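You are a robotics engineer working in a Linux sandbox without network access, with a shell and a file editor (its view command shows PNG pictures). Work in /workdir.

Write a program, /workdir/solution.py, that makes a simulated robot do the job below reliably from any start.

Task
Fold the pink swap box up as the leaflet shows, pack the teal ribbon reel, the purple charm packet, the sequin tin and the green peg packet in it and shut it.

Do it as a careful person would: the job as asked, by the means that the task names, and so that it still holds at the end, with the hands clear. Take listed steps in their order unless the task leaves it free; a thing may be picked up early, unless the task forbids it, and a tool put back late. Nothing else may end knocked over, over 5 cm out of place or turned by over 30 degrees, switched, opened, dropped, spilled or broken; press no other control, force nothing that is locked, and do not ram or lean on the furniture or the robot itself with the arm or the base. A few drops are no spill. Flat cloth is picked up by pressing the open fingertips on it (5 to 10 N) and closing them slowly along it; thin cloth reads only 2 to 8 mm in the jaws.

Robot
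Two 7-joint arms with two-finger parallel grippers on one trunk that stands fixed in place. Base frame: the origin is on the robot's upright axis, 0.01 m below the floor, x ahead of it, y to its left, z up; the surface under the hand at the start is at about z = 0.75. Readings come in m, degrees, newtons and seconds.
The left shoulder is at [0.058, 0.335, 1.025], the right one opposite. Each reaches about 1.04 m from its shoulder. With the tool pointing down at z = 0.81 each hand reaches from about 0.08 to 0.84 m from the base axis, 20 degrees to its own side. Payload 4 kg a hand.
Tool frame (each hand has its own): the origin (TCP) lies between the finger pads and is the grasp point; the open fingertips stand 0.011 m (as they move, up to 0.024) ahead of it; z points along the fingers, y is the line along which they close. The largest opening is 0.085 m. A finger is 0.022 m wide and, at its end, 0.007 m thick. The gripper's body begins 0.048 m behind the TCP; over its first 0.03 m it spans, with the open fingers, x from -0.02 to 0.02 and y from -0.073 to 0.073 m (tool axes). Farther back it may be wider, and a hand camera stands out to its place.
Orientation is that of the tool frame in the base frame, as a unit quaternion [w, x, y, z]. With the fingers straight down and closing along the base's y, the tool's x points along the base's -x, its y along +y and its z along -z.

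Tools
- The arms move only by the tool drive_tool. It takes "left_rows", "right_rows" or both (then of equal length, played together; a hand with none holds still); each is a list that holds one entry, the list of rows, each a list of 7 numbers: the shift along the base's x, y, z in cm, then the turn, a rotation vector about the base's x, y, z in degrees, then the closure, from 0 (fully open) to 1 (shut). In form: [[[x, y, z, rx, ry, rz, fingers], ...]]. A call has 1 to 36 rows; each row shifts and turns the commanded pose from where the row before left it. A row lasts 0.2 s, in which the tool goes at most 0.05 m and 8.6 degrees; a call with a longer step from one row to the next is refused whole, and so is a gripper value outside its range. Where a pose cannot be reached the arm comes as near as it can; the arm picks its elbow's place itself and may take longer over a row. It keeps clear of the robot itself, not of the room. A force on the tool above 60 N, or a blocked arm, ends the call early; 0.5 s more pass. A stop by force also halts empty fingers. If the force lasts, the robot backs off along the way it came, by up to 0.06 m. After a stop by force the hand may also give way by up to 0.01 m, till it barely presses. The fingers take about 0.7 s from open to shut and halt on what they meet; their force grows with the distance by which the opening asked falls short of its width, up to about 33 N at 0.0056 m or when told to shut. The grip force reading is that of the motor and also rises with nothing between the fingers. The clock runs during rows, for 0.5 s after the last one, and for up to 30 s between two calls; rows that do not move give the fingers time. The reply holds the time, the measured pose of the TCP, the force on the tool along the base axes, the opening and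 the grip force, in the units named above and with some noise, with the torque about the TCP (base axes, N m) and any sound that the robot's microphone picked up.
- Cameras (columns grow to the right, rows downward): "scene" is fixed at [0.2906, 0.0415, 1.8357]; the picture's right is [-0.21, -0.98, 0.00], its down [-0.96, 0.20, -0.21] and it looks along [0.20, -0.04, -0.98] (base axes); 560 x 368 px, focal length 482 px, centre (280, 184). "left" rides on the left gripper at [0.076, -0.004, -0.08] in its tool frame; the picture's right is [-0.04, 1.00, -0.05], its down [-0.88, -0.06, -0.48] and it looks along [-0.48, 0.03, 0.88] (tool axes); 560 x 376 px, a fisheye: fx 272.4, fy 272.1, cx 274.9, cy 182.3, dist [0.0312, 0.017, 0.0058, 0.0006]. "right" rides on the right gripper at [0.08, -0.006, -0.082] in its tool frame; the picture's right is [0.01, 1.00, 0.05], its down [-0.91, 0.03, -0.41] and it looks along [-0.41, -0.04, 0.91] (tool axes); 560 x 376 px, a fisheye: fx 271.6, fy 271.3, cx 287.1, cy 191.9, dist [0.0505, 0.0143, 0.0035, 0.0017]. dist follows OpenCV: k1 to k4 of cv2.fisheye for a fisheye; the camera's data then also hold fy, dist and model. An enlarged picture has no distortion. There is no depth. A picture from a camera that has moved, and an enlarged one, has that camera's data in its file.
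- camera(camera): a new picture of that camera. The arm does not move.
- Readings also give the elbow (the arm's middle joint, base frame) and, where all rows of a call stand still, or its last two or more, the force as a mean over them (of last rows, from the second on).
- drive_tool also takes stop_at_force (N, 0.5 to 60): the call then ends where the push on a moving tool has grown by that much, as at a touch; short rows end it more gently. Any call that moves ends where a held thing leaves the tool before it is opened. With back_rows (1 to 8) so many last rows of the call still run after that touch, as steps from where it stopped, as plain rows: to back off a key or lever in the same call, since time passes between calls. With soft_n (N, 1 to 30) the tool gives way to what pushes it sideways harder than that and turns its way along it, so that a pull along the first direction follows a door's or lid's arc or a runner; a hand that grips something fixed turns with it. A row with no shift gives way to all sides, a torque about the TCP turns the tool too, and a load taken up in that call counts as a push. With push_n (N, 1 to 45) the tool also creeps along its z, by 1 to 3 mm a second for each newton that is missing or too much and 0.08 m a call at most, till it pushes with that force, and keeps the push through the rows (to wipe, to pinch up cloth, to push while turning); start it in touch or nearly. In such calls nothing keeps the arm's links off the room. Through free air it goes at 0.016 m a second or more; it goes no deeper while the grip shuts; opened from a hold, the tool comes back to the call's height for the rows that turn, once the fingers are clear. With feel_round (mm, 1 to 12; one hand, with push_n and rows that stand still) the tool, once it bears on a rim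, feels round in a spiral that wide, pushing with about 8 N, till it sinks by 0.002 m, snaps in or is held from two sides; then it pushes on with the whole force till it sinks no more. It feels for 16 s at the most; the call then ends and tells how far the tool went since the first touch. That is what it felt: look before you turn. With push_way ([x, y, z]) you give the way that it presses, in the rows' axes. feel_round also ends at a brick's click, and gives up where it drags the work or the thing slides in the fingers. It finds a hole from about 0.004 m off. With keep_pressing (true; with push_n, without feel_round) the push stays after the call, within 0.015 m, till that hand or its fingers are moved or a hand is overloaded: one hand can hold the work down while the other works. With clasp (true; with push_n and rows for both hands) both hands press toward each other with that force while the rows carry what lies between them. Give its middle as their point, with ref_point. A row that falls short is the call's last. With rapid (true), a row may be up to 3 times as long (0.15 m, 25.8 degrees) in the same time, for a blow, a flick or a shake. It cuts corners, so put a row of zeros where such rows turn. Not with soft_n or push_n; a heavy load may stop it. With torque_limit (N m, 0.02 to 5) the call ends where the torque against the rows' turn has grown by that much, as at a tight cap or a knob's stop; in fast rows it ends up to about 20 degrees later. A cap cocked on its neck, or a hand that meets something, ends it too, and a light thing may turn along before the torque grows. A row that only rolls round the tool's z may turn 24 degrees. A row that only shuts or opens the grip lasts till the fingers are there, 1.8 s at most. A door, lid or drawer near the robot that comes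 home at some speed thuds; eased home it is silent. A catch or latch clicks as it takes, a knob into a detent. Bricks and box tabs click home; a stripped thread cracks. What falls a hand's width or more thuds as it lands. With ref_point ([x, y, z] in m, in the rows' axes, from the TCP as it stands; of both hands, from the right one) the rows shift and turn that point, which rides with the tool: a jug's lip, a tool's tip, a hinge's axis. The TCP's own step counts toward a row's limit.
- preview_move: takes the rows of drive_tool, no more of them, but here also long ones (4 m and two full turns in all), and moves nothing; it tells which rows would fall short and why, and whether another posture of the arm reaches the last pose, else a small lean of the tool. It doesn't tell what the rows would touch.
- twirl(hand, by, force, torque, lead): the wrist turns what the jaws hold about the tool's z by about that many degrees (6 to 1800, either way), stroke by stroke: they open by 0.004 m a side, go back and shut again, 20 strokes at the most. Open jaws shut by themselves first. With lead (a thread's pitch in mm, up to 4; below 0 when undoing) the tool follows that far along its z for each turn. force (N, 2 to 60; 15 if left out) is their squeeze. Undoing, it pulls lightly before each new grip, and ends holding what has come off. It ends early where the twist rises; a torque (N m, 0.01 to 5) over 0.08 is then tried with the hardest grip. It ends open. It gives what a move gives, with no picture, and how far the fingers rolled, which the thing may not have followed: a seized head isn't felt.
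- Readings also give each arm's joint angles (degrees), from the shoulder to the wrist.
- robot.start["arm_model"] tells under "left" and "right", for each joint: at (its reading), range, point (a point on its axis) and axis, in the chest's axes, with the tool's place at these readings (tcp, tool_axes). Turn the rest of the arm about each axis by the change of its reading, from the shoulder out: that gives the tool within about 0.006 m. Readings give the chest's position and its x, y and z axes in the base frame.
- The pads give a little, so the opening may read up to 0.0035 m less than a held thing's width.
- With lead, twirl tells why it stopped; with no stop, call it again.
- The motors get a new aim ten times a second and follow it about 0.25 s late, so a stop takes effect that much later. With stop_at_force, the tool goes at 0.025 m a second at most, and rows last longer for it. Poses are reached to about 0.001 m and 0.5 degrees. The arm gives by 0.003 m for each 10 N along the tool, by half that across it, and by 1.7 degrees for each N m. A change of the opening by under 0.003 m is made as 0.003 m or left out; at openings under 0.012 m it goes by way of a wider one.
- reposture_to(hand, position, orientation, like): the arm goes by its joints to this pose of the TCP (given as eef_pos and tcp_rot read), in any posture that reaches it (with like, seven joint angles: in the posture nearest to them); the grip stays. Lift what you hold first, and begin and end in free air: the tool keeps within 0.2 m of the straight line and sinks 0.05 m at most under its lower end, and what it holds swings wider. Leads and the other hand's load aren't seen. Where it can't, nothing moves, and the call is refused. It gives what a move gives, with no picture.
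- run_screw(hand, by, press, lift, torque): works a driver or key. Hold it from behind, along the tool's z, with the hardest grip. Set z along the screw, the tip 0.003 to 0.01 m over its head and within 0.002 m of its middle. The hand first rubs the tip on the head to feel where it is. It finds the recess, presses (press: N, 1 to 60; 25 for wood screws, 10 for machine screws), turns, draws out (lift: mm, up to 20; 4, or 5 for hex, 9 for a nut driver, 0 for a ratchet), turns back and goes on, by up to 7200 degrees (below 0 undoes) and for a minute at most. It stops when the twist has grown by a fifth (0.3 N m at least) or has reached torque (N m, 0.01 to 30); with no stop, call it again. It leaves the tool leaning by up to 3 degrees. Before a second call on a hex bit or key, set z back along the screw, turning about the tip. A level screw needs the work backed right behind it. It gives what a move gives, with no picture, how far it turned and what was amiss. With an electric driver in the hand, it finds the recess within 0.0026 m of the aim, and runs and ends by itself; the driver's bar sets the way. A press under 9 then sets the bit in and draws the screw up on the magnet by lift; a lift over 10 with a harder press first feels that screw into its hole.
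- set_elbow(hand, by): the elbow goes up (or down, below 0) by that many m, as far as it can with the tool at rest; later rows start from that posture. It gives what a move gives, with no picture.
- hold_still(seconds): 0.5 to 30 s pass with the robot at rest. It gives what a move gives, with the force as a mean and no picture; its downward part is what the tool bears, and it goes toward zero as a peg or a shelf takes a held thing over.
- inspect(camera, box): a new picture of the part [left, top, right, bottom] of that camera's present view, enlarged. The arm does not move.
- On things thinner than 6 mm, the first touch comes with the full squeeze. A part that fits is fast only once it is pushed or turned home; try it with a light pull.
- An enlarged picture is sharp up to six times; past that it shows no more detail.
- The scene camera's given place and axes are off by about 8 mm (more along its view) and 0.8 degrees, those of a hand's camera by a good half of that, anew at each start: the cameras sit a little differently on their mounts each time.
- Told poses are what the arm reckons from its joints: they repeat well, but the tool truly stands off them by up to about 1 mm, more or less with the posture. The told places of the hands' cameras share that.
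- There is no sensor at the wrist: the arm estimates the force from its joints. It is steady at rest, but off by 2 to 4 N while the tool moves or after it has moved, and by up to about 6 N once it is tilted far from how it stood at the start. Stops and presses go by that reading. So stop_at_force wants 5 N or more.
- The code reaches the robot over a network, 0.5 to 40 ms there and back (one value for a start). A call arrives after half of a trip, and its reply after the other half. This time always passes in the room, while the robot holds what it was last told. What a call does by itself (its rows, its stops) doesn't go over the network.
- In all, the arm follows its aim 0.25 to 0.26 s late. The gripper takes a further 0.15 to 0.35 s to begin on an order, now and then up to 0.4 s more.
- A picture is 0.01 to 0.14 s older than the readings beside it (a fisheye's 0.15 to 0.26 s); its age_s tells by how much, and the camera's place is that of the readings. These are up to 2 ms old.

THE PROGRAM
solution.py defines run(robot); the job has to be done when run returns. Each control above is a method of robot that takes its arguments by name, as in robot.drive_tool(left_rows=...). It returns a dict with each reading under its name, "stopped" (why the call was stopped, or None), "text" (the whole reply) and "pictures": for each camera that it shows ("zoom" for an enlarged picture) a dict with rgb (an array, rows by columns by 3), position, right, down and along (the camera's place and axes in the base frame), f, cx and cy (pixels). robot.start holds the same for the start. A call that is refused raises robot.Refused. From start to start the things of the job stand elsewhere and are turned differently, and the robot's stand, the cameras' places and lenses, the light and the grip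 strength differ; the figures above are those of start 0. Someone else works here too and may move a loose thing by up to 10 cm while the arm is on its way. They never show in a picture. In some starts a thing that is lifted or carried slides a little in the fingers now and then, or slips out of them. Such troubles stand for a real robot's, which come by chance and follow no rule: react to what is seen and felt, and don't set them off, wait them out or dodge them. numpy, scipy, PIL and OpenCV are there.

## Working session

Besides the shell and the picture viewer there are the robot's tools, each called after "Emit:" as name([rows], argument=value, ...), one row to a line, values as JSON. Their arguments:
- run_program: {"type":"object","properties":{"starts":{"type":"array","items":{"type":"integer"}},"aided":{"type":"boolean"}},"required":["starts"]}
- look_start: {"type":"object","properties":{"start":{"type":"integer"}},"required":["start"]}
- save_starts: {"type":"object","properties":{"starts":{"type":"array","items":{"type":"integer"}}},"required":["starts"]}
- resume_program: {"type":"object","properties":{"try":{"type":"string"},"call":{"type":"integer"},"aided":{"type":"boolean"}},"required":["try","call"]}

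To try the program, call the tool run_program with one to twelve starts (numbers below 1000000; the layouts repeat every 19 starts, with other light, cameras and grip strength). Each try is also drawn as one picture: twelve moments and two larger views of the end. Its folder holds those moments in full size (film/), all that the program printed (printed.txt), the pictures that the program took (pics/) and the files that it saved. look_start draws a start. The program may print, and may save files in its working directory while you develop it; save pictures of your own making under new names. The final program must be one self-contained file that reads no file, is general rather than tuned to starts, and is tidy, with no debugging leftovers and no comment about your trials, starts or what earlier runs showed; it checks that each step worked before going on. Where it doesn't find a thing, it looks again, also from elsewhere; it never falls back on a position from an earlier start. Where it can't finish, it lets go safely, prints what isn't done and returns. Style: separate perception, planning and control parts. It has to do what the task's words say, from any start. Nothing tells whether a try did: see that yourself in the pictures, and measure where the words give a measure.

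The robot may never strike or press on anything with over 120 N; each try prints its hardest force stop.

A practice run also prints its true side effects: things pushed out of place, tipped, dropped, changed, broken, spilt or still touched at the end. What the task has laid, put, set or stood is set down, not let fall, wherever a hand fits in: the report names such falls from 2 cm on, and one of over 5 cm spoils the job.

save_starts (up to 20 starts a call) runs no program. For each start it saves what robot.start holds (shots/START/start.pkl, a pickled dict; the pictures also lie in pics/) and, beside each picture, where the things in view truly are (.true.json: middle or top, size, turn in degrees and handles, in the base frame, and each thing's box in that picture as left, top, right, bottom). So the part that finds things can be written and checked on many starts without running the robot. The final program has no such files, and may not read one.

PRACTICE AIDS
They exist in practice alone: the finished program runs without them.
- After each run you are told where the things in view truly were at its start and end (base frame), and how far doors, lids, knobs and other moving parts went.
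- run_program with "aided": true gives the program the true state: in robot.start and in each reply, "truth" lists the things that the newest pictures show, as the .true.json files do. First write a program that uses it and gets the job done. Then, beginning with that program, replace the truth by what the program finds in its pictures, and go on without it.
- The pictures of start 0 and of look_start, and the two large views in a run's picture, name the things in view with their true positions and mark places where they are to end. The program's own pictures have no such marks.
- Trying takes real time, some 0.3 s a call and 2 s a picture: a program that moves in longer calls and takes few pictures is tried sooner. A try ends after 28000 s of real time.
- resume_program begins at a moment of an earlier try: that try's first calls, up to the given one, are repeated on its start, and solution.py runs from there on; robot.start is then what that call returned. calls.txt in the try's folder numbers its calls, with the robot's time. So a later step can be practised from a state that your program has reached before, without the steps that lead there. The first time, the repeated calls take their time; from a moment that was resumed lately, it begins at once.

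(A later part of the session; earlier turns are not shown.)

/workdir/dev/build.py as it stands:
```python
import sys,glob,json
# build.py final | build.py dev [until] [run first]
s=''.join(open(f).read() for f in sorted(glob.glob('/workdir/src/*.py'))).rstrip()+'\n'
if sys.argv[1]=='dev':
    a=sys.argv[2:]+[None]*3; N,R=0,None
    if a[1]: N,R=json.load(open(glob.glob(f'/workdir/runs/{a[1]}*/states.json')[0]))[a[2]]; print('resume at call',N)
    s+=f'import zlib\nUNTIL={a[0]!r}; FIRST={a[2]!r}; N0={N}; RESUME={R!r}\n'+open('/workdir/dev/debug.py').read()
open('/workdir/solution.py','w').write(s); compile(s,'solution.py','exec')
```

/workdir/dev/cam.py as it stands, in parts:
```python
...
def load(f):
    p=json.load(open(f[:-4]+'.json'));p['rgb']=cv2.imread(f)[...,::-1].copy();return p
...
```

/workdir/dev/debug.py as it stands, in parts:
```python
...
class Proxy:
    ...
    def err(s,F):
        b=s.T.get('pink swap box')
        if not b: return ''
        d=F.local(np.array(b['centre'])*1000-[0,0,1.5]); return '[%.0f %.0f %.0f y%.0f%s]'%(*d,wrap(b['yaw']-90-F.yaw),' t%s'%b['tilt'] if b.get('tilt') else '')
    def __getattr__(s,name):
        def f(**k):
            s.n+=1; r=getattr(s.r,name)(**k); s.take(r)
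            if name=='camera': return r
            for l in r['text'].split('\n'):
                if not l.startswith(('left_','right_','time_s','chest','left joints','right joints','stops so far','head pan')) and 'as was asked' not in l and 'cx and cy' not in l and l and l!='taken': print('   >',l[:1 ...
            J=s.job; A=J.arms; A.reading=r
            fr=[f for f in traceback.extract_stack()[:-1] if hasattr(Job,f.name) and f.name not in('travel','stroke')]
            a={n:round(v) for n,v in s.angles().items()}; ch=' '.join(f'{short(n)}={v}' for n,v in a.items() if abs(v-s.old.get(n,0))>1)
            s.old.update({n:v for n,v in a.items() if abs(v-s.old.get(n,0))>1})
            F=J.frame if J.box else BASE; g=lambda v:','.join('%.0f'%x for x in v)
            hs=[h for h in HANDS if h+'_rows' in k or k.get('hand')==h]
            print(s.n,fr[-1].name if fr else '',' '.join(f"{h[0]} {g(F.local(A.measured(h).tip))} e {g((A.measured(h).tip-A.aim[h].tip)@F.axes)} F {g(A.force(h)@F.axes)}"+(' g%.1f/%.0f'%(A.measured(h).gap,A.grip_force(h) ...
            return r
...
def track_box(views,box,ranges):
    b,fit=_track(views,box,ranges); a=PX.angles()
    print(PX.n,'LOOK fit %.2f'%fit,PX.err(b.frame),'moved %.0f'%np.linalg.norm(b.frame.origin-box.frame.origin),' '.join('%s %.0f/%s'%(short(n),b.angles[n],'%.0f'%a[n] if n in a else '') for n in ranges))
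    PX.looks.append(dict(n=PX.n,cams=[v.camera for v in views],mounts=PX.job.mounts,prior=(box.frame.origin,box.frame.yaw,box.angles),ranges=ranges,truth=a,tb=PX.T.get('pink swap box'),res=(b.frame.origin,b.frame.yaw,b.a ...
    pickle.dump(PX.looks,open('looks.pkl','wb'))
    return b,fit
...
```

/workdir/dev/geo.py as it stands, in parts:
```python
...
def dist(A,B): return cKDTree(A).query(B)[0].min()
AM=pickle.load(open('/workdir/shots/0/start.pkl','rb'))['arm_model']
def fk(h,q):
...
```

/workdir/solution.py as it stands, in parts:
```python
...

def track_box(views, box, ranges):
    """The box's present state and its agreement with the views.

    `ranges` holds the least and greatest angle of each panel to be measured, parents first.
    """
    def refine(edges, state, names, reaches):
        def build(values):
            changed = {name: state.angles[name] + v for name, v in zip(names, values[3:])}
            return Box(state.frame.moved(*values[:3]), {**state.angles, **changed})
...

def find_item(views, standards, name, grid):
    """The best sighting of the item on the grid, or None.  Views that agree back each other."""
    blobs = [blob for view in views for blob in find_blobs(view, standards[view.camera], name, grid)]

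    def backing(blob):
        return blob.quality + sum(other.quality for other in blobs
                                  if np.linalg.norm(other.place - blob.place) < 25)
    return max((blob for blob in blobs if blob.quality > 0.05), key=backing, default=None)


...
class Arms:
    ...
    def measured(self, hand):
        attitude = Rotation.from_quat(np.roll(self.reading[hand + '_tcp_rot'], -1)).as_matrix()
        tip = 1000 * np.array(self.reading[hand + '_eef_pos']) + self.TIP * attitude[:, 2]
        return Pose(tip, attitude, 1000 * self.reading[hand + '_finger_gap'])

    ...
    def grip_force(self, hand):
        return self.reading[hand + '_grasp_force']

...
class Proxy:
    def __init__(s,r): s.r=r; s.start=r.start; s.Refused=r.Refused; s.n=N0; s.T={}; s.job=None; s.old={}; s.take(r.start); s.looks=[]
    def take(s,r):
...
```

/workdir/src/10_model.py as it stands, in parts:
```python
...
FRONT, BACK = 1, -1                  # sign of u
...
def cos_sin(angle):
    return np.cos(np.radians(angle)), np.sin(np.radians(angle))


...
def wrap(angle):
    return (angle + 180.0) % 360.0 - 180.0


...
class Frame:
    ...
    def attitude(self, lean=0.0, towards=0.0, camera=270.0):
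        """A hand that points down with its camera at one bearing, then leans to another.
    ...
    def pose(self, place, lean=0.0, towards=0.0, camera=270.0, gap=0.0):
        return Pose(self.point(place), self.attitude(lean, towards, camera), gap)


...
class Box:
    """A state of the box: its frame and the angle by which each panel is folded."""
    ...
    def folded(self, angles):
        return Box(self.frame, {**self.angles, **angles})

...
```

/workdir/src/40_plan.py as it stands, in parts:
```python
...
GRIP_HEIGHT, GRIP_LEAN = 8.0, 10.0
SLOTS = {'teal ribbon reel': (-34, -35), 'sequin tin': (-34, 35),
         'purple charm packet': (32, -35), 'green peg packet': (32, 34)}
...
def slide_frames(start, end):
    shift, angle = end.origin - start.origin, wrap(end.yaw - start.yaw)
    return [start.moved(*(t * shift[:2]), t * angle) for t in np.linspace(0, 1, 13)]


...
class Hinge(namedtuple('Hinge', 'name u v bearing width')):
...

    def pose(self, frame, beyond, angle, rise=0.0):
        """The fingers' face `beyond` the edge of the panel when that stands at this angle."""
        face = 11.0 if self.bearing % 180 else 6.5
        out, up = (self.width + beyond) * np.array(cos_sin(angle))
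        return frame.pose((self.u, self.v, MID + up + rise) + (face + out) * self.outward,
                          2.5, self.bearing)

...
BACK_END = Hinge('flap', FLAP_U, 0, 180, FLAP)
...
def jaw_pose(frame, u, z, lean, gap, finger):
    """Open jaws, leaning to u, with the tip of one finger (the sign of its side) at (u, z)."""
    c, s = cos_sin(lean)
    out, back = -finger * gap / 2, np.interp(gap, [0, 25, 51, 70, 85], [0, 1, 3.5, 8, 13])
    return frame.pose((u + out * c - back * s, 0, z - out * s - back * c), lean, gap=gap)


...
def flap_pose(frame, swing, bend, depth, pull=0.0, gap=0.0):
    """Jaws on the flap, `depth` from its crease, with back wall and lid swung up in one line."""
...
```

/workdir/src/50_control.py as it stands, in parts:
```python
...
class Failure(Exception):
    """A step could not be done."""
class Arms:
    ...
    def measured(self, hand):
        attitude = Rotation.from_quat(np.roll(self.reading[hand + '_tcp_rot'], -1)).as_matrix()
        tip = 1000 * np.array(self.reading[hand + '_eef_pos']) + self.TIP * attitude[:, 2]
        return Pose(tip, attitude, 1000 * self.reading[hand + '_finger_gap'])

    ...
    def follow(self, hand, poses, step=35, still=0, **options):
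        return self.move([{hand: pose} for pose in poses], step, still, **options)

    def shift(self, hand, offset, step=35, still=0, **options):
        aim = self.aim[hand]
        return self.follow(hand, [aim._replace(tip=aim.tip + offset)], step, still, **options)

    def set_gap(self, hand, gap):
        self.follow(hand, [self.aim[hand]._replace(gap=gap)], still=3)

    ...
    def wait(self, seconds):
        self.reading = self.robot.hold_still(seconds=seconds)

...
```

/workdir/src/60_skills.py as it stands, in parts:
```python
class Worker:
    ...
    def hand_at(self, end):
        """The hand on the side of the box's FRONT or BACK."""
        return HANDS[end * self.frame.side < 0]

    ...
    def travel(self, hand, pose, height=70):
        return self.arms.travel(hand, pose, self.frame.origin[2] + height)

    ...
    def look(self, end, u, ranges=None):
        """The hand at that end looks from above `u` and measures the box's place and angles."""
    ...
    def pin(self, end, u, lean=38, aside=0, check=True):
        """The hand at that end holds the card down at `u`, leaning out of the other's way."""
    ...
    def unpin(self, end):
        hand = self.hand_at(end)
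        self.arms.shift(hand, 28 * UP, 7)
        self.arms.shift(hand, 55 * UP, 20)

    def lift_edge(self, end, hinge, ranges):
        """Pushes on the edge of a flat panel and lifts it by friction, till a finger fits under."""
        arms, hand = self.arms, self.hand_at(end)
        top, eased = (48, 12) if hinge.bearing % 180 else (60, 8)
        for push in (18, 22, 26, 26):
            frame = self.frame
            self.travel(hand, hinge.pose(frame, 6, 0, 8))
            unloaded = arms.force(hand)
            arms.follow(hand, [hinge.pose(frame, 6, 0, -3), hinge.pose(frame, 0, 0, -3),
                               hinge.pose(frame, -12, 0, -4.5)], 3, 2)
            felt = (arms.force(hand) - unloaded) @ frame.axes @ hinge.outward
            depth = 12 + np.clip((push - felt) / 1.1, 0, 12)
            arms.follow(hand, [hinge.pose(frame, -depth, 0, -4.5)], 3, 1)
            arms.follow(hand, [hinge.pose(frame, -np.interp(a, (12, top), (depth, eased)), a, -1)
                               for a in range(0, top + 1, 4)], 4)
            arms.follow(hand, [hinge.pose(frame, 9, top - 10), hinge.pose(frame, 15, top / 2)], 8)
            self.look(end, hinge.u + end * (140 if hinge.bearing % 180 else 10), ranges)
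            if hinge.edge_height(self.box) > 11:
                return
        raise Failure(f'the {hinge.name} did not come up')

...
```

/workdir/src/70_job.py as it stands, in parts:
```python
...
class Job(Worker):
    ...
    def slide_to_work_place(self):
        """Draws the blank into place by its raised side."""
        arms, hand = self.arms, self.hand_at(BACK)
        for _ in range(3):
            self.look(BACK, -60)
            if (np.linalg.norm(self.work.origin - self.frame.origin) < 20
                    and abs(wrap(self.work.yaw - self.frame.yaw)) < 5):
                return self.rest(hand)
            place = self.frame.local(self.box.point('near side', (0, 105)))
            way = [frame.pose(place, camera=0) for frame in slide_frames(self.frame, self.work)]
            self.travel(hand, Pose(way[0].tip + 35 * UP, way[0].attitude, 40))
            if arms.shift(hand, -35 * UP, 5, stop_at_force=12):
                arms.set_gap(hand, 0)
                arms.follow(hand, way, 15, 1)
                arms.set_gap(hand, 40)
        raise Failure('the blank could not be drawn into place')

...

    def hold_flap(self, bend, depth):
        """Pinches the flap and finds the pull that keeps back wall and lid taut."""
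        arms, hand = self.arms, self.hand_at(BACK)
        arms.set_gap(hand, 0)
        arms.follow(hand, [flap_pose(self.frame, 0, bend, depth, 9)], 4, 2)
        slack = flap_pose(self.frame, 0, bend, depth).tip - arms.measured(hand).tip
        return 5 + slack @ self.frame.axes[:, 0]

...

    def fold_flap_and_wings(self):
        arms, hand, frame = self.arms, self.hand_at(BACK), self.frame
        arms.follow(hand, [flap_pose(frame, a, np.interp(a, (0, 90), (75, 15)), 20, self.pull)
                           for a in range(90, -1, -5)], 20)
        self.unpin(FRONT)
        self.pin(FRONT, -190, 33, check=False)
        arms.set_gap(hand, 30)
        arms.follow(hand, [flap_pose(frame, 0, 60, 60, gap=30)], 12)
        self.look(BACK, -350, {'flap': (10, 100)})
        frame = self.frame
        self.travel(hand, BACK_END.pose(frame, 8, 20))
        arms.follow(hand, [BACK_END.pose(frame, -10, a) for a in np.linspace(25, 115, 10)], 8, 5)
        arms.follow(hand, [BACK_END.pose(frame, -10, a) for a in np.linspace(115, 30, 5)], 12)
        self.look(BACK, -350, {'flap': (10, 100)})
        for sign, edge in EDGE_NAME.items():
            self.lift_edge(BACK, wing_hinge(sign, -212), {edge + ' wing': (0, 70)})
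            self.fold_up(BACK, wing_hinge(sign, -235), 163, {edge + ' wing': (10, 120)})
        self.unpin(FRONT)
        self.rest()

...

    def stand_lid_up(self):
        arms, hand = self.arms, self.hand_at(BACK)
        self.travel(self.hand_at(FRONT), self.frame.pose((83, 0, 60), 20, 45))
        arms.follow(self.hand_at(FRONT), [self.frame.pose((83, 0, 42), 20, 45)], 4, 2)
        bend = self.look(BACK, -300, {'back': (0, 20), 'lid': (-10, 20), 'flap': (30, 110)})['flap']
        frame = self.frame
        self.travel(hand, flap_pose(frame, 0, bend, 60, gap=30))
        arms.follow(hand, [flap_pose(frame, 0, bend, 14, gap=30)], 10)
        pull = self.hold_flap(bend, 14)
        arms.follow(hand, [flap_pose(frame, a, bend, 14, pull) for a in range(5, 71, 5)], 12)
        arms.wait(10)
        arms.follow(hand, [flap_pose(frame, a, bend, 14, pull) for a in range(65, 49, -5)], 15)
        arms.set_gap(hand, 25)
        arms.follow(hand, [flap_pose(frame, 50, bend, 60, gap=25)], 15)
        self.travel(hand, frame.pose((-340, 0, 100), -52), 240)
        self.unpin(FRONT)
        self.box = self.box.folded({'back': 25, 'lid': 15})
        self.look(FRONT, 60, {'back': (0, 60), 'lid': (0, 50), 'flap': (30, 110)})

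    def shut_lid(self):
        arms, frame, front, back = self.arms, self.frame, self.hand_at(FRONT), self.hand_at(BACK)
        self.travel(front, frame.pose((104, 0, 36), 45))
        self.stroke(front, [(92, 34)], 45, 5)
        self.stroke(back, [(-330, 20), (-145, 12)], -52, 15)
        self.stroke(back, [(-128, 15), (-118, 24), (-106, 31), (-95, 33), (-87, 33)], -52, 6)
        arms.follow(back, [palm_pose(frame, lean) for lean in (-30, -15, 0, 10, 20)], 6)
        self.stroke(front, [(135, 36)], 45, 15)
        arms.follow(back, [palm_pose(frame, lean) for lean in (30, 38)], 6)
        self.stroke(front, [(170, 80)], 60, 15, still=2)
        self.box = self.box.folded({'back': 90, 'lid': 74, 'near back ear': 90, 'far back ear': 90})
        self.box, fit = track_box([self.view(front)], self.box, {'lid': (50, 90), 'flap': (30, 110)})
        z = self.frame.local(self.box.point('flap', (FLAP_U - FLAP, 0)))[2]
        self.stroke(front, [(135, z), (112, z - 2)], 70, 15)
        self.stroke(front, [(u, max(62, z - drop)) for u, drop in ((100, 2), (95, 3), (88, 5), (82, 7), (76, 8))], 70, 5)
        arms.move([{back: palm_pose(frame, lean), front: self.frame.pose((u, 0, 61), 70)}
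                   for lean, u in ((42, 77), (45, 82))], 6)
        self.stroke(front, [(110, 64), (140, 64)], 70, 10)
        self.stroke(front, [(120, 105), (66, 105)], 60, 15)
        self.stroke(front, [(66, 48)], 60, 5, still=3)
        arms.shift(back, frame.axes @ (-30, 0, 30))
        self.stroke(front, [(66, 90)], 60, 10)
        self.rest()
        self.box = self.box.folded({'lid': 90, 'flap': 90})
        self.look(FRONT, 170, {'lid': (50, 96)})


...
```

View /workdir/runs/047_start0/film/10_809s.png

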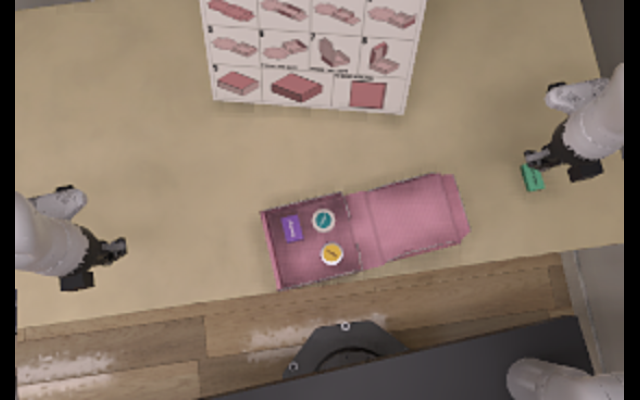

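```bash
cd /workdir
cat > dev/ed.py <<'EOF'
import glob
def rep(a,b,n=1):
    hit=[f for f in glob.glob('/workdir/src/*.py')+['/workdir/dev/debug.py'] if a in open(f).read()]
    assert len(hit)==1,(hit,a[:70]); s=open(hit[0]).read(); assert n==0 or s.count(a)==n,(s.count(a),a[:70]); open(hit[0],'w').write(s.replace(a,b))
def between(a,b,new):
    hit=[f for f in glob.glob('/workdir/src/*.py') if a in open(f).read()]; assert len(hit)==1,(hit,a)
    s=open(hit[0]).read(); i=s.index(a); j=s.index(b,i+1) if b else len(s); open(hit[0],'w').write(s[:i]+new+s[j:])
EOF
cd dev && python3 - <<'EOF'
from ed import *
rep("(-34, -35), 'sequin tin': (-34, 35)","(-34, -41), 'sequin tin': (-34, 41)")
rep('''    def pose(self, frame, beyond, angle, rise=0.0):
        """The fingers' face `beyond` the edge of the panel when that stands at this angle."""
        face = 11.0 if self.bearing % 180 else 6.5
''','''    def pose(self, frame, beyond, angle, rise=0.0, push=0.0):
        """The fingers' face `beyond` the edge of the panel when that stands at this angle."""
        face = (11.0 if self.bearing % 180 else 6.5) - push
''')
rep('''        top, eased = (48, 12) if hinge.bearing % 180 else (60, 8)
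''','')
rep('''            arms.follow(hand, [hinge.pose(frame, -np.interp(a, (12, top), (depth, eased)), a, -1)
                               for a in range(0, top + 1, 4)], 4)
            arms.follow(hand, [hinge.pose(frame, 9, top - 10), hinge.pose(frame, 15, top / 2)], 8)
''','''            arms.follow(hand, [hinge.pose(frame, 0, a, -1, np.interp(a, (12, 56), (depth, 7)))
                               for a in range(0, 57, 4)], 4)
            arms.follow(hand, [hinge.pose(frame, 9, 46), hinge.pose(frame, 15, 28)], 8)
''')
between("    def hold_flap(","    def fold_flap_and_wings",'''    def swing_lid(self, bend, depth, seconds, back_to):
        """Pinches the flap, swings back wall and lid upright under a light pull, and lowers them."""
        arms, hand, frame = self.arms, self.hand_at(BACK), self.frame
        arms.set_gap(hand, 0)

        def taut(swing, bend):
            stretch = arms.measured(hand).tip - flap_pose(frame, swing, bend, depth).tip
            return 4 + (stretch @ frame.axes)[::2] @ cos_sin(180 - swing)

        arms.follow(hand, [flap_pose(frame, 0, bend, depth, 7)], 4, 2)
        pull = taut(0, bend)
        way = [(swing, np.interp(swing, (30, 90), (bend, 20))) for swing in range(0, 94, 3)]
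        arms.follow(hand, [flap_pose(frame, *angles, depth, pull) for angles in way], 12)
        arms.wait(seconds)
        held = arms.measured(hand).gap > 1.5
        arms.follow(hand, [flap_pose(frame, *angles, depth, pull - 2)
                           for angles in way[::-1] if angles[0] >= back_to], 12)
        return held

    def raise_back_wall(self):
        arms, hand = self.arms, self.hand_at(BACK)
        self.pin(FRONT, -30, 30)
        self.lift_edge(BACK, BACK_END, {'flap': (0, 70)})
        frame = self.frame
        self.travel(hand, jaw_pose(frame, -352, 14, -42, 36, BACK))
        arms.follow(hand, [jaw_pose(frame, u, 5, -42, 36, BACK) for u in (-344, -324)], 5)
        self.swing_lid(48, 20, 1, 0)

''')
rep('''        arms, hand, frame = self.arms, self.hand_at(BACK), self.frame
        arms.follow(hand, [flap_pose(frame, a, np.interp(a, (0, 90), (75, 15)), 20, self.pull)
                           for a in range(90, -1, -5)], 20)
''','''        arms, hand, frame = self.arms, self.hand_at(BACK), self.frame
''')
rep("flap_pose(frame, 0, 60, 60, gap=30)","flap_pose(frame, 0, 48, 60, gap=30)")
between("    def stand_lid_up(","    def shut_lid",'''    def stand_lid_up(self):
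        arms, hand = self.arms, self.hand_at(BACK)
        self.pin(FRONT, -30, 30)
        bend = self.look(BACK, -300, {'back': (0, 20), 'lid': (-10, 20), 'flap': (30, 110)})['flap']
        frame = self.frame
        self.travel(hand, flap_pose(frame, 0, bend, 70, gap=40), 90)
        arms.follow(hand, [flap_pose(frame, 0, bend, 14, gap=40)], 10)
        self.swing_lid(bend, 14, 10, 48)
        arms.set_gap(hand, 30)
        arms.shift(hand, -45 * arms.aim[hand].attitude[:, 2], 15)
        self.travel(hand, frame.pose((-340, 0, 100), -52), 240)
        self.unpin(FRONT)
        self.box = self.box.folded({'back': 35, 'lid': 5})
        angles = self.look(FRONT, 60, {'back': (0, 70), 'lid': (-5, 50), 'flap': (20, 110)})
        if angles['back'] + angles['lid'] < 25:
            raise Failure('the lid does not stand')

''')
rep("            print(s.n,fr[-1].name if fr else '',","            print(s.n,fr[-1].name[:9] if fr else '',")
rep("g=lambda v:','.join('%.0f'%x for x in v)","g=lambda v:','.join('%d'%round(x) for x in v)")
rep("return '[%.0f %.0f %.0f y%.0f%s]'%(*d,wrap(b['yaw']-90-F.yaw),","return '[%d %d %d y%d%s]'%(*d.round(),round(wrap(b['yaw']-90-F.yaw)),")
rep("if name=='camera': return r","if name=='camera': s.pics=getattr(s,'pics',0)+1; return r")
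rep("dict(n=PX.n,cams","dict(n=PX.n,pic=PX.pics,cams")
EOF
cat > log.sh <<'EOF'
#!/bin/bash
# log.sh run_start from_step [to_step]: compact log
f=$(ls -d /workdir/runs/$1)/printed.txt
sed -n "/^== $2/,/^== ${3:-zzz}/p" $f | grep -v '^$' | grep -v -E '^[0-9]+ (rest|look|overviews|survey|sight|unpin) ' | grep -E -v '^[0-9]+ [a-z_]+ . -?[0-9]+,-?[0-9]+,-?[0-9]+ e -?[012],-?[012],-?[012] F -?[0-4],-?[0-4],-?[0-4]( g[0-9.]+/0)?  \[[^]]*\] $'
EOF
cat > sum.sh <<'EOF'
#!/bin/bash
for d in /workdir/runs/$1_*; do echo "$(basename $d): $(grep -c LOOK $d/printed.txt) looks; $(grep -E '^(FAIL|END|Stopped)' $d/printed.txt | tr '\n' ' ')"; grep -E '^   >' $d/printed.txt | grep -v click | cut -c6-110 | sort | uniq -c | head -${2:-3}; done
EOF
chmod +x log.sh sum.sh; python3 build.py dev
```

```text
(no output)
```

Emit:
run_program(starts=[0,3,8,4], aided=true)

```text
start 0: the program crashed; ended at 21 s after 5 calls; force stops 0; side effects: none; picture: runs/048_start0/film.png
truly, at the start (base frame, m): pink swap box middle [0.48, 0.058, 0.751], turned -176.0 degrees; teal ribbon reel middle [0.595, 0.382, 0.759], turned 146.0 degrees; pink swap box inside top [0.48, 0.057, 0.753], turned -176.0 degrees; purple charm packet middle [0.643, -0.376, 0.759], turned -118.0 degrees; sequin tin middle [0.426, 0.412, 0.76], turned 52.0 degrees; green peg packet middle [0.497, -0.311, 0.758], turned 176.0 degrees; pink swap box wall top middle [0.471, 0.196, 0.751], turned to -0.0 degrees (shut 90.0, open 0.0); pink swap box inner wall middle [0.47, 0.223, 0.751], turned to 0.0 degrees (shut 90.0, open 0.0); pink swap box front wall middle [0.473, 0.169, 0.751], turned to -0.0 degrees (shut 90.0, open 0.0); pink swap box left front ear middle [0.578, 0.177, 0.751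], turned to -0.0 degrees (shut 90.0, open 0.0); pink swap box right front ear middle [0.368, 0.164, 0.751], turned to -0.0 degrees (shut 90.0, open 0.0); pink swap box right lid wing middle [0.398, -0.167, 0.751], turned to 0.0 degrees (shut 90.0, open 0.0); pink swap box lid middle [0.493, -0.158, 0.751], turned to 0.0 degrees (shut 90.0, open 0.0); pink swap box left side middle [0.585, 0.065, 0.751], turned to 0.0 degrees (shut 90.0, open 0.0); pink swap box lid flap middle [0.5, -0.258, 0.751], turned to 0.0 degrees (shut 90.0, open 0.0); pink swap box right back ear middle [0.382, -0.058, 0.751], turned to 0.0 degrees (shut 90.0, open 0.0)
truly, at the end (base frame, m): pink swap box middle [0.48, 0.058, 0.751], turned -176.0 degrees; teal ribbon reel middle [0.595, 0.382, 0.759], turned 146.0 degrees; pink swap box inside top [0.48, 0.057, 0.753], turned -176.0 degrees; purple charm packet middle [0.643, -0.376, 0.759], turned -118.0 degrees; sequin tin middle [0.426, 0.412, 0.76], turned 52.0 degrees; green peg packet middle [0.497, -0.311, 0.758], turned 176.0 degrees; pink swap box inner wall middle [0.47, 0.223, 0.751], turned to 0.0 degrees (shut 90.0, open 0.0); pink swap box lid flap middle [0.5, -0.258, 0.751], turned to 0.0 degrees (shut 90.0, open 0.0); pink swap box wall top middle [0.471, 0.196, 0.751], turned to -0.0 degrees (shut 90.0, open 0.0); pink swap box right lid wing middle [0.398, -0.167, 0.751], turned to 0.0 degrees (shut 90.0, open 0.0); pink swap box right front ear middle [0.368, 0.164, 0.751], turned to -0.0 degrees (shut 90.0, open 0.0); pink swap box front wall middle [0.473, 0.169, 0.751], turned to -0.0 degrees (shut 90.0, open 0.0)
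truly, parts that move: pink swap box wall top turns from 90 (shut) to 0 (open) degrees: -0 at the start, -0 to -0 on the way, -0 at the end; pink swap box inner wall turns from 90 (shut) to 0 (open) degrees: 0 at the start, 0 to 0 on the way, 0 at the end; pink swap box front wall turns from 90 (shut) to 0 (open) degrees: -0 at the start, -0 to -0 on the way, -0 at the end; pink swap box left front ear turns from 90 (shut) to 0 (open) degrees: -0 at the start, -0 to -0 on the way, -0 at the end; pink swap box right front ear turns from 90 (shut) to 0 (open) degrees: -0 at the start, -0 to -0 on the way, -0 at the end; pink swap box right lid wing turns from 90 (shut) to 0 (open) degrees: 0 at the start, 0 to 0 on the way, 0 at the end; pink swap box lid turns from 90 (shut) to 0 (open) degrees: 0 at the start, 0 to 0 on the way, 0 at the end; pink swap box left side turns from 90 (shut) to 0 (open) degrees: 0 at the start, 0 to 0 on the way, 0 at the end
== survey 0 t 0.0
1 overviews l 500,209,1131 e -1,0,1 F 0,1,-3 r 423,-181,1130 e 0,0,0 F 1,0,1  [480 58 750 y94] 
2 overviews l 419,300,1130 e -1,0,0 F 0,0,0 r 420,-301,1130 e 0,-1,0 F -1,1,0  [480 58 750 y94] 
3 overviews l 420,300,1150 e 0,0,20 F -1,0,-2  [480 58 750 y94] 
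4 overviews r 420,-300,1150 e 0,0,20 F 2,2,0  [480 58 750 y94] 
Traceback (most recent call last):
  File "solution.py", line 1395, in run
    try: step(job)
         ~~~~^^^^^
  File "solution.py", line 1048, in survey
    for views in self.overviews():
                 ~~~~~~~~~~~~~~^^
  File "solution.py", line 860, in overviews
    yield [self.view(hand) for hand in HANDS]
           ~~~~~~~~~^^^^^^
  File "solution.py", line 846, in view
    picture = self.arms.robot.camera(camera=hand)['pictures'][hand]
              ~~~~~~~~~~~~~~~~~~~~~~^^^^^^^^^^^^^
  File "solution.py", line 1343, in f
    if name=='camera': s.pics=getattr(s,'pics',0)+1; return r
                              ~~~~~~~~~~~~~~~~~~~^~
TypeError: unsupported operand type(s) for +: 'function' and 'int'

start 3: the program crashed; ended at 22 s after 5 calls; force stops 0; side effects: none; picture: runs/048_start3/film.png
truly, at the start (base frame, m): pink swap box middle [0.651, -0.078, 0.732], turned 163.0 degrees; teal ribbon reel middle [0.571, 0.129, 0.74], turned -70.0 degrees; pink swap box inside top [0.65, -0.08, 0.733], turned 163.0 degrees; purple charm packet middle [0.803, -0.53, 0.739], turned -82.0 degrees; sequin tin middle [0.673, 0.239, 0.739], turned -127.0 degrees; green peg packet middle [0.481, -0.498, 0.739], turned -66.0 degrees; pink swap box lid flap middle [0.558, -0.382, 0.732], turned to 0.0 degrees (shut 90.0, open 0.0); pink swap box right lid wing middle [0.495, -0.26, 0.732], turned to 0.0 degrees (shut 90.0, open 0.0); pink swap box lid middle [0.588, -0.285, 0.732], turned to 0.0 degrees (shut 90.0, open 0.0); pink swap box left lid wing middle [0.678, -0.316, 0.732], turned to 0.0 degrees (shut 90.0, open 0.0); pink swap box right back ear middle [0.518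, -0.153, 0.732], turned to 0.0 degrees (shut 90.0, open 0.0); pink swap box back wall middle [0.618, -0.184, 0.732], turned to -0.0 degrees (shut 90.0, open 0.0); pink swap box right front ear middle [0.583, 0.06, 0.732], turned to -0.0 degrees (shut 90.0, open 0.0); pink swap box left back ear middle [0.719, -0.214, 0.732], turned to 0.0 degrees (shut 90.0, open 0.0); pink swap box right side middle [0.55, -0.047, 0.732], turned to 0.0 degrees (shut 90.0, open 0.0); pink swap box wall top middle [0.691, 0.054, 0.732], turned to -0.0 degrees (shut 90.0, open 0.0)
truly, at the end (base frame, m): pink swap box middle [0.651, -0.078, 0.732], turned 163.0 degrees; teal ribbon reel middle [0.571, 0.129, 0.74], turned -70.0 degrees; pink swap box inside top [0.65, -0.08, 0.733], turned 163.0 degrees; purple charm packet middle [0.803, -0.53, 0.739], turned -82.0 degrees; sequin tin middle [0.673, 0.239, 0.739], turned -127.0 degrees; green peg packet middle [0.481, -0.498, 0.739], turned -66.0 degrees; pink swap box right lid wing middle [0.495, -0.26, 0.732], turned to 0.0 degrees (shut 90.0, open 0.0)
truly, parts that move: pink swap box lid flap turns from 90 (shut) to 0 (open) degrees: 0 at the start, 0 to 0 on the way, 0 at the end; pink swap box right lid wing turns from 90 (shut) to 0 (open) degrees: 0 at the start, 0 to 0 on the way, 0 at the end; pink swap box lid turns from 90 (shut) to 0 (open) degrees: 0 at the start, 0 to 0 on the way, 0 at the end; pink swap box left lid wing turns from 90 (shut) to 0 (open) degrees: 0 at the start, 0 to 0 on the way, 0 at the end; pink swap box right back ear turns from 90 (shut) to 0 (open) degrees: 0 at the start, 0 to 0 on the way, 0 at the end; pink swap box back wall turns from 90 (shut) to 0 (open) degrees: -0 at the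 start, -0 to -0 on the way, -0 at the end; pink swap box right front ear turns from 90 (shut) to 0 (open) degrees: -0 at the start, -0 to -0 on the way, -0 at the end; pink swap box left back ear turns from 90 (shut) to 0 (open) degrees: 0 at the start, 0 to 0 on the way, 0 at the end
== survey 0 t 0.0
1 overviews l 444,123,1130 e 0,0,0 F -1,-1,1 r 475,-368,1131 e -1,0,1 F 0,0,0  [651 -78 730 y73] 
2 overviews l 419,301,1130 e -1,1,0 F -1,-2,0 r 419,-300,1130 e -1,0,0 F 3,-1,-2  [651 -78 730 y73] 
3 overviews l 420,299,1150 e 0,-1,20 F 0,-3,0  [651 -78 730 y73] 
4 overviews r 419,-300,1150 e -1,0,20 F 0,-2,0  [651 -78 730 y73] 
Traceback (most recent call last):
  File "solution.py", line 1395, in run
    try: step(job)
         ~~~~^^^^^
  File "solution.py", line 1048, in survey
    for views in self.overviews():
                 ~~~~~~~~~~~~~~^^
  File "solution.py", line 860, in overviews
    yield [self.view(hand) for hand in HANDS]
           ~~~~~~~~~^^^^^^
  File "solution.py", line 846, in view
    picture = self.arms.robot.camera(camera=hand)['pictures'][hand]
              ~~~~~~~~~~~~~~~~~~~~~~^^^^^^^^^^^^^
  File "solution.py", line 1343, in f
    if name=='camera': s.pics=getattr(s,'pics',0)+1; return r
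                              ~~~~~~~~~~~~~~~~~~~^~
TypeError: unsupported operand type(s) for +: 'function' and 'int'

start 8: the program crashed; ended at 21 s after 5 calls; force stops 0; side effects: none; picture: runs/048_start8/film.png
truly, at the start (base frame, m): pink swap box middle [0.506, -0.081, 0.744], turned -9.0 degrees; teal ribbon reel middle [0.555, -0.381, 0.753], turned -37.0 degrees; pink swap box inside top [0.507, -0.079, 0.746], turned -9.0 degrees; purple charm packet middle [0.757, 0.379, 0.752], turned 137.0 degrees; sequin tin middle [0.372, -0.297, 0.752], turned 35.0 degrees; green peg packet middle [0.627, 0.373, 0.751], turned -50.0 degrees; pink swap box lid middle [0.54, 0.133, 0.744], turned to 0.0 degrees (shut 90.0, open 0.0); pink swap box left lid wing middle [0.446, 0.151, 0.744], turned to 0.0 degrees (shut 90.0, open 0.0); pink swap box lid flap middle [0.556, 0.233, 0.744], turned to 0.0 degrees (shut 90.0, open 0.0); pink swap box inner wall middle [0.481, -0.244, 0.744], turned to 0.0 degrees (shut 90.0, open 0.0); pink swap box right lid wing middle [0.635, 0.121, 0.744], turned to 0.0 degrees (shut 90.0, open 0.0); pink swap box wall top middle [0.485, -0.217, 0.744], turned to -0.0 degrees (shut 90.0, open 0.0); pink swap box back wall middle [0.524, 0.029, 0.744], turned to -0.0 degrees (shut 90.0, open 0.0); pink swap box right front ear middle [0.593, -0.208, 0.744], turned to -0.0 degrees (shut 90.0, open 0.0); pink swap box front wall middle [0.489, -0.19, 0.744], turned to -0.0 degrees (shut 90.0, open 0.0); pink swap box left back ear middle [0.42, 0.045, 0.744], turned to 0.0 degrees (shut 90.0, open 0.0)
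truly, at the end (base frame, m): pink swap box middle [0.506, -0.081, 0.744], turned -9.0 degrees; teal ribbon reel middle [0.555, -0.381, 0.753], turned -37.0 degrees; pink swap box inside top [0.507, -0.079, 0.746], turned -9.0 degrees; purple charm packet middle [0.757, 0.379, 0.752], turned 137.0 degrees; sequin tin middle [0.372, -0.297, 0.752], turned 35.0 degrees; green peg packet middle [0.627, 0.373, 0.751], turned -50.0 degrees; pink swap box inner wall middle [0.481, -0.244, 0.744], turned to 0.0 degrees (shut 90.0, open 0.0); pink swap box wall top middle [0.485, -0.217, 0.744], turned to -0.0 degrees (shut 90.0, open 0.0); pink swap box left front ear middle [0.385, -0.175, 0.744], turned to -0.0 degrees (shut 90.0, open 0.0); pink swap box front wall middle [0.489, -0.19, 0.744], turned to -0.0 degrees (shut 90.0, open 0.0)
truly, parts that move: pink swap box lid turns from 90 (shut) to 0 (open) degrees: 0 at the start, 0 to 0 on the way, 0 at the end; pink swap box left lid wing turns from 90 (shut) to 0 (open) degrees: 0 at the start, 0 to 0 on the way, 0 at the end; pink swap box lid flap turns from 90 (shut) to 0 (open) degrees: 0 at the start, 0 to 0 on the way, 0 at the end; pink swap box inner wall turns from 90 (shut) to 0 (open) degrees: 0 at the start, 0 to 0 on the way, 0 at the end; pink swap box right lid wing turns from 90 (shut) to 0 (open) degrees: 0 at the start, 0 to 0 on the way, 0 at the end; pink swap box wall top turns from 90 (shut) to 0 (open) degrees: -0 at the start, -0 to -0 on the way, -0 at the end; pink swap box back wall turns from 90 (shut) to 0 (open) degrees: -0 at the start, -0 to -0 on the way, -0 at the end; pink swap box right front ear turns from 90 (shut) to 0 (open) degrees: -0 at the start, -0 to -0 on the way,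 -0 at the end
== survey 0 t 0.0
1 overviews l 521,152,1130 e 0,0,0 F 0,-1,0 r 540,-318,1130 e 0,0,0 F 0,2,-1  [506 -81 742 y-99] 
2 overviews l 419,300,1129 e -1,0,-1 F -2,0,-2 r 420,-300,1130 e 0,0,0 F 1,1,-1  [506 -81 742 y-99] 
3 overviews l 420,300,1150 e 0,0,20 F 0,-1,-1  [506 -81 742 y-99] 
4 overviews r 420,-300,1150 e 0,0,20 F -1,1,0  [506 -81 742 y-99] 
Traceback (most recent call last):
  File "solution.py", line 1395, in run
    try: step(job)
         ~~~~^^^^^
  File "solution.py", line 1048, in survey
    for views in self.overviews():
                 ~~~~~~~~~~~~~~^^
  File "solution.py", line 860, in overviews
    yield [self.view(hand) for hand in HANDS]
           ~~~~~~~~~^^^^^^
  File "solution.py", line 846, in view
    picture = self.arms.robot.camera(camera=hand)['pictures'][hand]
              ~~~~~~~~~~~~~~~~~~~~~~^^^^^^^^^^^^^
  File "solution.py", line 1343, in f
    if name=='camera': s.pics=getattr(s,'pics',0)+1; return r
                              ~~~~~~~~~~~~~~~~~~~^~
TypeError: unsupported operand type(s) for +: 'function' and 'int'

start 4: the program crashed; ended at 23 s after 5 calls; force stops 0; side effects: none; picture: runs/048_start4/film.png
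truly, at the start (base frame, m): pink swap box middle [0.403, 0.144, 0.74], turned 176.0 degrees; teal ribbon reel middle [0.498, -0.17, 0.748], turned 130.0 degrees; pink swap box inside top [0.403, 0.143, 0.742], turned 176.0 degrees; purple charm packet middle [0.349, 0.444, 0.748], turned -146.0 degrees; sequin tin middle [0.609, 0.437, 0.749], turned -64.0 degrees; green peg packet middle [0.589, -0.348, 0.748], turned 144.0 degrees; pink swap box inner wall middle [0.416, 0.309, 0.74], turned to 0.0 degrees (shut 90.0, open 0.0); pink swap box left lid wing middle [0.482, -0.082, 0.74], turned to 0.0 degrees (shut 90.0, open 0.0); pink swap box wall top middle [0.414, 0.282, 0.74], turned to -0.0 degrees (shut 90.0, open 0.0); pink swap box lid middle [0.387, -0.071, 0.74], turned to 0.0 degrees (shut 90.0, open 0.0); pink swap box left front ear middle [0.517, 0.249, 0.74], turned to -0.0 degrees (shut 90.0, open 0.0); pink swap box front wall middle [0.412, 0.255, 0.74], turned to -0.0 degrees (shut 90.0, open 0.0); pink swap box lid flap middle [0.38, -0.172, 0.74], turned to 0.0 degrees (shut 90.0, open 0.0); pink swap box left back ear middle [0.5, 0.027, 0.74], turned to 0.0 degrees (shut 90.0, open 0.0); pink swap box back wall middle [0.395, 0.034, 0.74], turned to -0.0 degrees (shut 90.0, open 0.0); pink swap box right lid wing middle [0.292, -0.067, 0.74], turned to 0.0 degrees (shut 90.0, open 0.0)
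truly, at the end (base frame, m): pink swap box middle [0.403, 0.144, 0.74], turned 176.0 degrees; teal ribbon reel middle [0.498, -0.17, 0.748], turned 130.0 degrees; pink swap box inside top [0.403, 0.143, 0.742], turned 176.0 degrees; purple charm packet middle [0.349, 0.444, 0.748], turned -146.0 degrees; sequin tin middle [0.609, 0.437, 0.749], turned -64.0 degrees; green peg packet middle [0.589, -0.348, 0.748], turned 144.0 degrees; pink swap box inner wall middle [0.416, 0.309, 0.74], turned to 0.0 degrees (shut 90.0, open 0.0); pink swap box wall top middle [0.414, 0.282, 0.74], turned to -0.0 degrees (shut 90.0, open 0.0); pink swap box front wall middle [0.412, 0.255, 0.74], turned to -0.0 degrees (shut 90.0, open 0.0); pink swap box right front ear middle [0.307, 0.264, 0.74], turned to -0.0 degrees (shut 90.0, open 0.0); pink swap box left front ear middle [0.517, 0.249, 0.74], turned to -0.0 degrees (shut 90.0, open 0.0); pink swap box lid flap middle [0.38, -0.172, 0.74], turned to 0.0 degrees (shut 90.0, open 0.0)
truly, parts that move: pink swap box inner wall turns from 90 (shut) to 0 (open) degrees: 0 at the start, 0 to 0 on the way, 0 at the end; pink swap box left lid wing turns from 90 (shut) to 0 (open) degrees: 0 at the start, 0 to 0 on the way, 0 at the end; pink swap box wall top turns from 90 (shut) to 0 (open) degrees: -0 at the start, -0 to -0 on the way, -0 at the end; pink swap box lid turns from 90 (shut) to 0 (open) degrees: 0 at the start, 0 to 0 on the way, 0 at the end; pink swap box left front ear turns from 90 (shut) to 0 (open) degrees: -0 at the start, -0 to -0 on the way, -0 at the end; pink swap box front wall turns from 90 (shut) to 0 (open) degrees: -0 at the start, -0 to -0 on the way, -0 at the end; pink swap box lid flap turns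 from 90 (shut) to 0 (open) degrees: 0 at the start, 0 to 0 on the way, 0 at the end; pink swap box left back ear turns from 90 (shut) to 0 (open) degrees: 0 at the start, 0 to 0 on the way, 0 at the end
== survey 0 t 0.0
1 overviews l 477,408,1130 e 0,0,0 F 0,1,1 r 451,-94,1130 e 0,0,0 F -2,-1,-1  [403 144 738 y86] 
2 overviews l 420,300,1130 e 0,0,0 F 1,2,1 r 419,-300,1130 e -1,0,0 F -1,0,-1  [403 144 738 y86] 
3 overviews l 420,300,1150 e 0,0,20 F 1,0,1  [403 144 738 y86] 
4 overviews r 420,-300,1150 e 0,0,20 F -2,-4,0  [403 144 738 y86] 
Traceback (most recent call last):
  File "solution.py", line 1395, in run
    try: step(job)
         ~~~~^^^^^
  File "solution.py", line 1048, in survey
    for views in self.overviews():
                 ~~~~~~~~~~~~~~^^
  File "solution.py", line 860, in overviews
    yield [self.view(hand) for hand in HANDS]
           ~~~~~~~~~^^^^^^
  File "solution.py", line 846, in view
    picture = self.arms.robot.camera(camera=hand)['pictures'][hand]
              ~~~~~~~~~~~~~~~~~~~~~~^^^^^^^^^^^^^
  File "solution.py", line 1343, in f
    if name=='camera': s.pics=getattr(s,'pics',0)+1; return r
                              ~~~~~~~~~~~~~~~~~~~^~
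TypeError: unsupported operand type(s) for +: 'function' and 'int'
```

```bash
cd /workdir && dev/sum.sh 048
```

```text
048_start0: 0 looks; 
048_start3: 0 looks; 
048_start4: 0 looks; 
048_start8: 0 looks; 
```

```bash
cd /workdir/dev && python3 - <<'EOF'
from ed import *
rep("s.pics=getattr(s,'pics',0)+1","s.pics+=1")
rep("s.looks=[]","s.looks=[]; s.pics=0")
EOF
cat > smoke.py <<'EOF'
# runs solution.py against a kinematic mock with stubbed vision; random failures exercise the retry paths
import sys,io,contextlib,pickle,os,glob,json,random,traceback,numpy as np,cv2
from scipy.spatial.transform import Rotation as R
os.makedirs('/tmp/smoke',exist_ok=True); os.chdir('/tmp/smoke')
src=open('/workdir/solution.py').read(); P=sorted(glob.glob('/workdir/runs/047_start0/pics/*.png'))[3:9]
class Refused(Exception): pass
class Mock:
    Refused=Refused
    def __init__(s,p):
        s.s=dict(pickle.load(open('/workdir/shots/0/start.pkl','rb')),text='',stopped=None); s.start=dict(s.s); s.k=0; s.p=p; s.c={h:np.array(s.s[h+'_eef_pos']) for h in('left','right')}
    def drive_tool(s,**k):
        for h in s.c:
            for r in k.get(h+'_rows',[[]])[0]:
                json.dumps(r); assert np.linalg.norm(r[:3])<5 and np.linalg.norm(r[3:6])<8.6 and 0<=r[6]<=1,r
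                s.c[h]=s.c[h]+np.array(r[:3])/100; q=R.from_rotvec(np.radians(r[3:6]))*R.from_quat(np.roll(s.s[h+'_tcp_rot'],-1))
                s.s[h+'_tcp_rot']=np.roll(q.as_quat(),1); s.s[h+'_eef_pos']=np.maximum(s.c[h],(-9,-9,.7527-.024*q.as_matrix()[2,2])); s.s[h+'_finger_gap']=.085*(1-r[6])+.0028; s.s[h+'_grasp_force']=20
        return dict(s.s,stopped='x' if random.random()<s.p/8 else None,text='heard: click, click')
    def reposture_to(s,hand,position,orientation,like): json.dumps([position,orientation,like]); s.c[hand]=s.s[hand+'_eef_pos']=np.array(position); s.s[hand+'_tcp_rot']=orientation; return dict(s.s)
    def hold_still(s,seconds): assert .5<=seconds<=30; return dict(s.s)
    def camera(s,camera):
        f=P[s.k] if s.k<6 else P[camera=='right']; s.k+=1; p=json.load(open(f[:-4]+'.json')); p['rgb']=cv2.imread(f)[...,::-1]; return dict(pictures={camera:p},text='')
cache={}
for t in range(int(sys.argv[1]) if len(sys.argv)>1 else 1):
    random.seed(t); p=0 if t==0 else .15; G={}; exec(compile(src,'/workdir/solution.py','exec'),G); pre='_' if '_track' in G else ''
    if t==0 and pre and G['RESUME']: G['RESUME']=None
    def track(views,box,ranges):
        good=lambda n,lo,hi:(min(hi,88) if hi>=80 else 30 if hi>40 else 0) if n!='flap' or hi<80 else 62
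        return box.folded({n:good(n,*r) if random.random()>p else random.uniform(*r) for n,r in ranges.items()}),(.7 if random.random()>p else .1)
    G['_track' if pre else 'track_box']=track
    def fi(views,st,name,grid,f=G['_fi' if pre else 'find_item']):
        if grid.shape[1]>400:
            if name not in cache: cache[name]=tuple(f(views,st,name,grid))
            return G['Item'](*cache[name])
        return G['Item'](*cache[name])._replace(place=grid.points.mean((0,1))) if random.random()>p else None
    G['_fi' if pre else 'find_item']=fi
    o=io.StringIO()
    try:
        with contextlib.redirect_stdout(o): G['run'](Mock(p))
    except Exception: traceback.print_exc(); break
    print(t,[l[:90] for l in o.getvalue().split('\n') if l.startswith(('FAIL','Stopped','Not'))] or 'ok')
EOF
python3 build.py dev; python3 smoke.py 3
```

```text
0 ['FAIL slide_to_work_place the blank could not be drawn into place']
1 ['FAIL slide_to_work_place the blank could not be drawn into place']
2 ['FAIL slide_to_work_place the blank could not be drawn into place']
```

```bash
cd /workdir/dev && python3 - <<'EOF'
from ed import *
rep('''                arms.follow(hand, way, 15, 1)
                arms.set_gap(hand, 40)
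''','''                if arms.measured(hand).gap > 1.5:
                    arms.follow(hand, way, 15, 1)
                    reached = np.argmin([np.linalg.norm(pose.tip - arms.aim[hand].tip) for pose in way])
                    self.box = Box(frames[reached], self.box.angles)
                arms.set_gap(hand, 40)
''')
rep('''            way = [frame.pose(place, camera=0) for frame in slide_frames(self.frame, self.work)]
''','''            frames = slide_frames(self.frame, self.work)
            way = [frame.pose(place, camera=0) for frame in frames]
''')
EOF
python3 build.py dev; python3 smoke.py 3
```

```text
0 ok
1 ['FAIL tuck_inner_wall the inner wall is not locked']
2 ok
```

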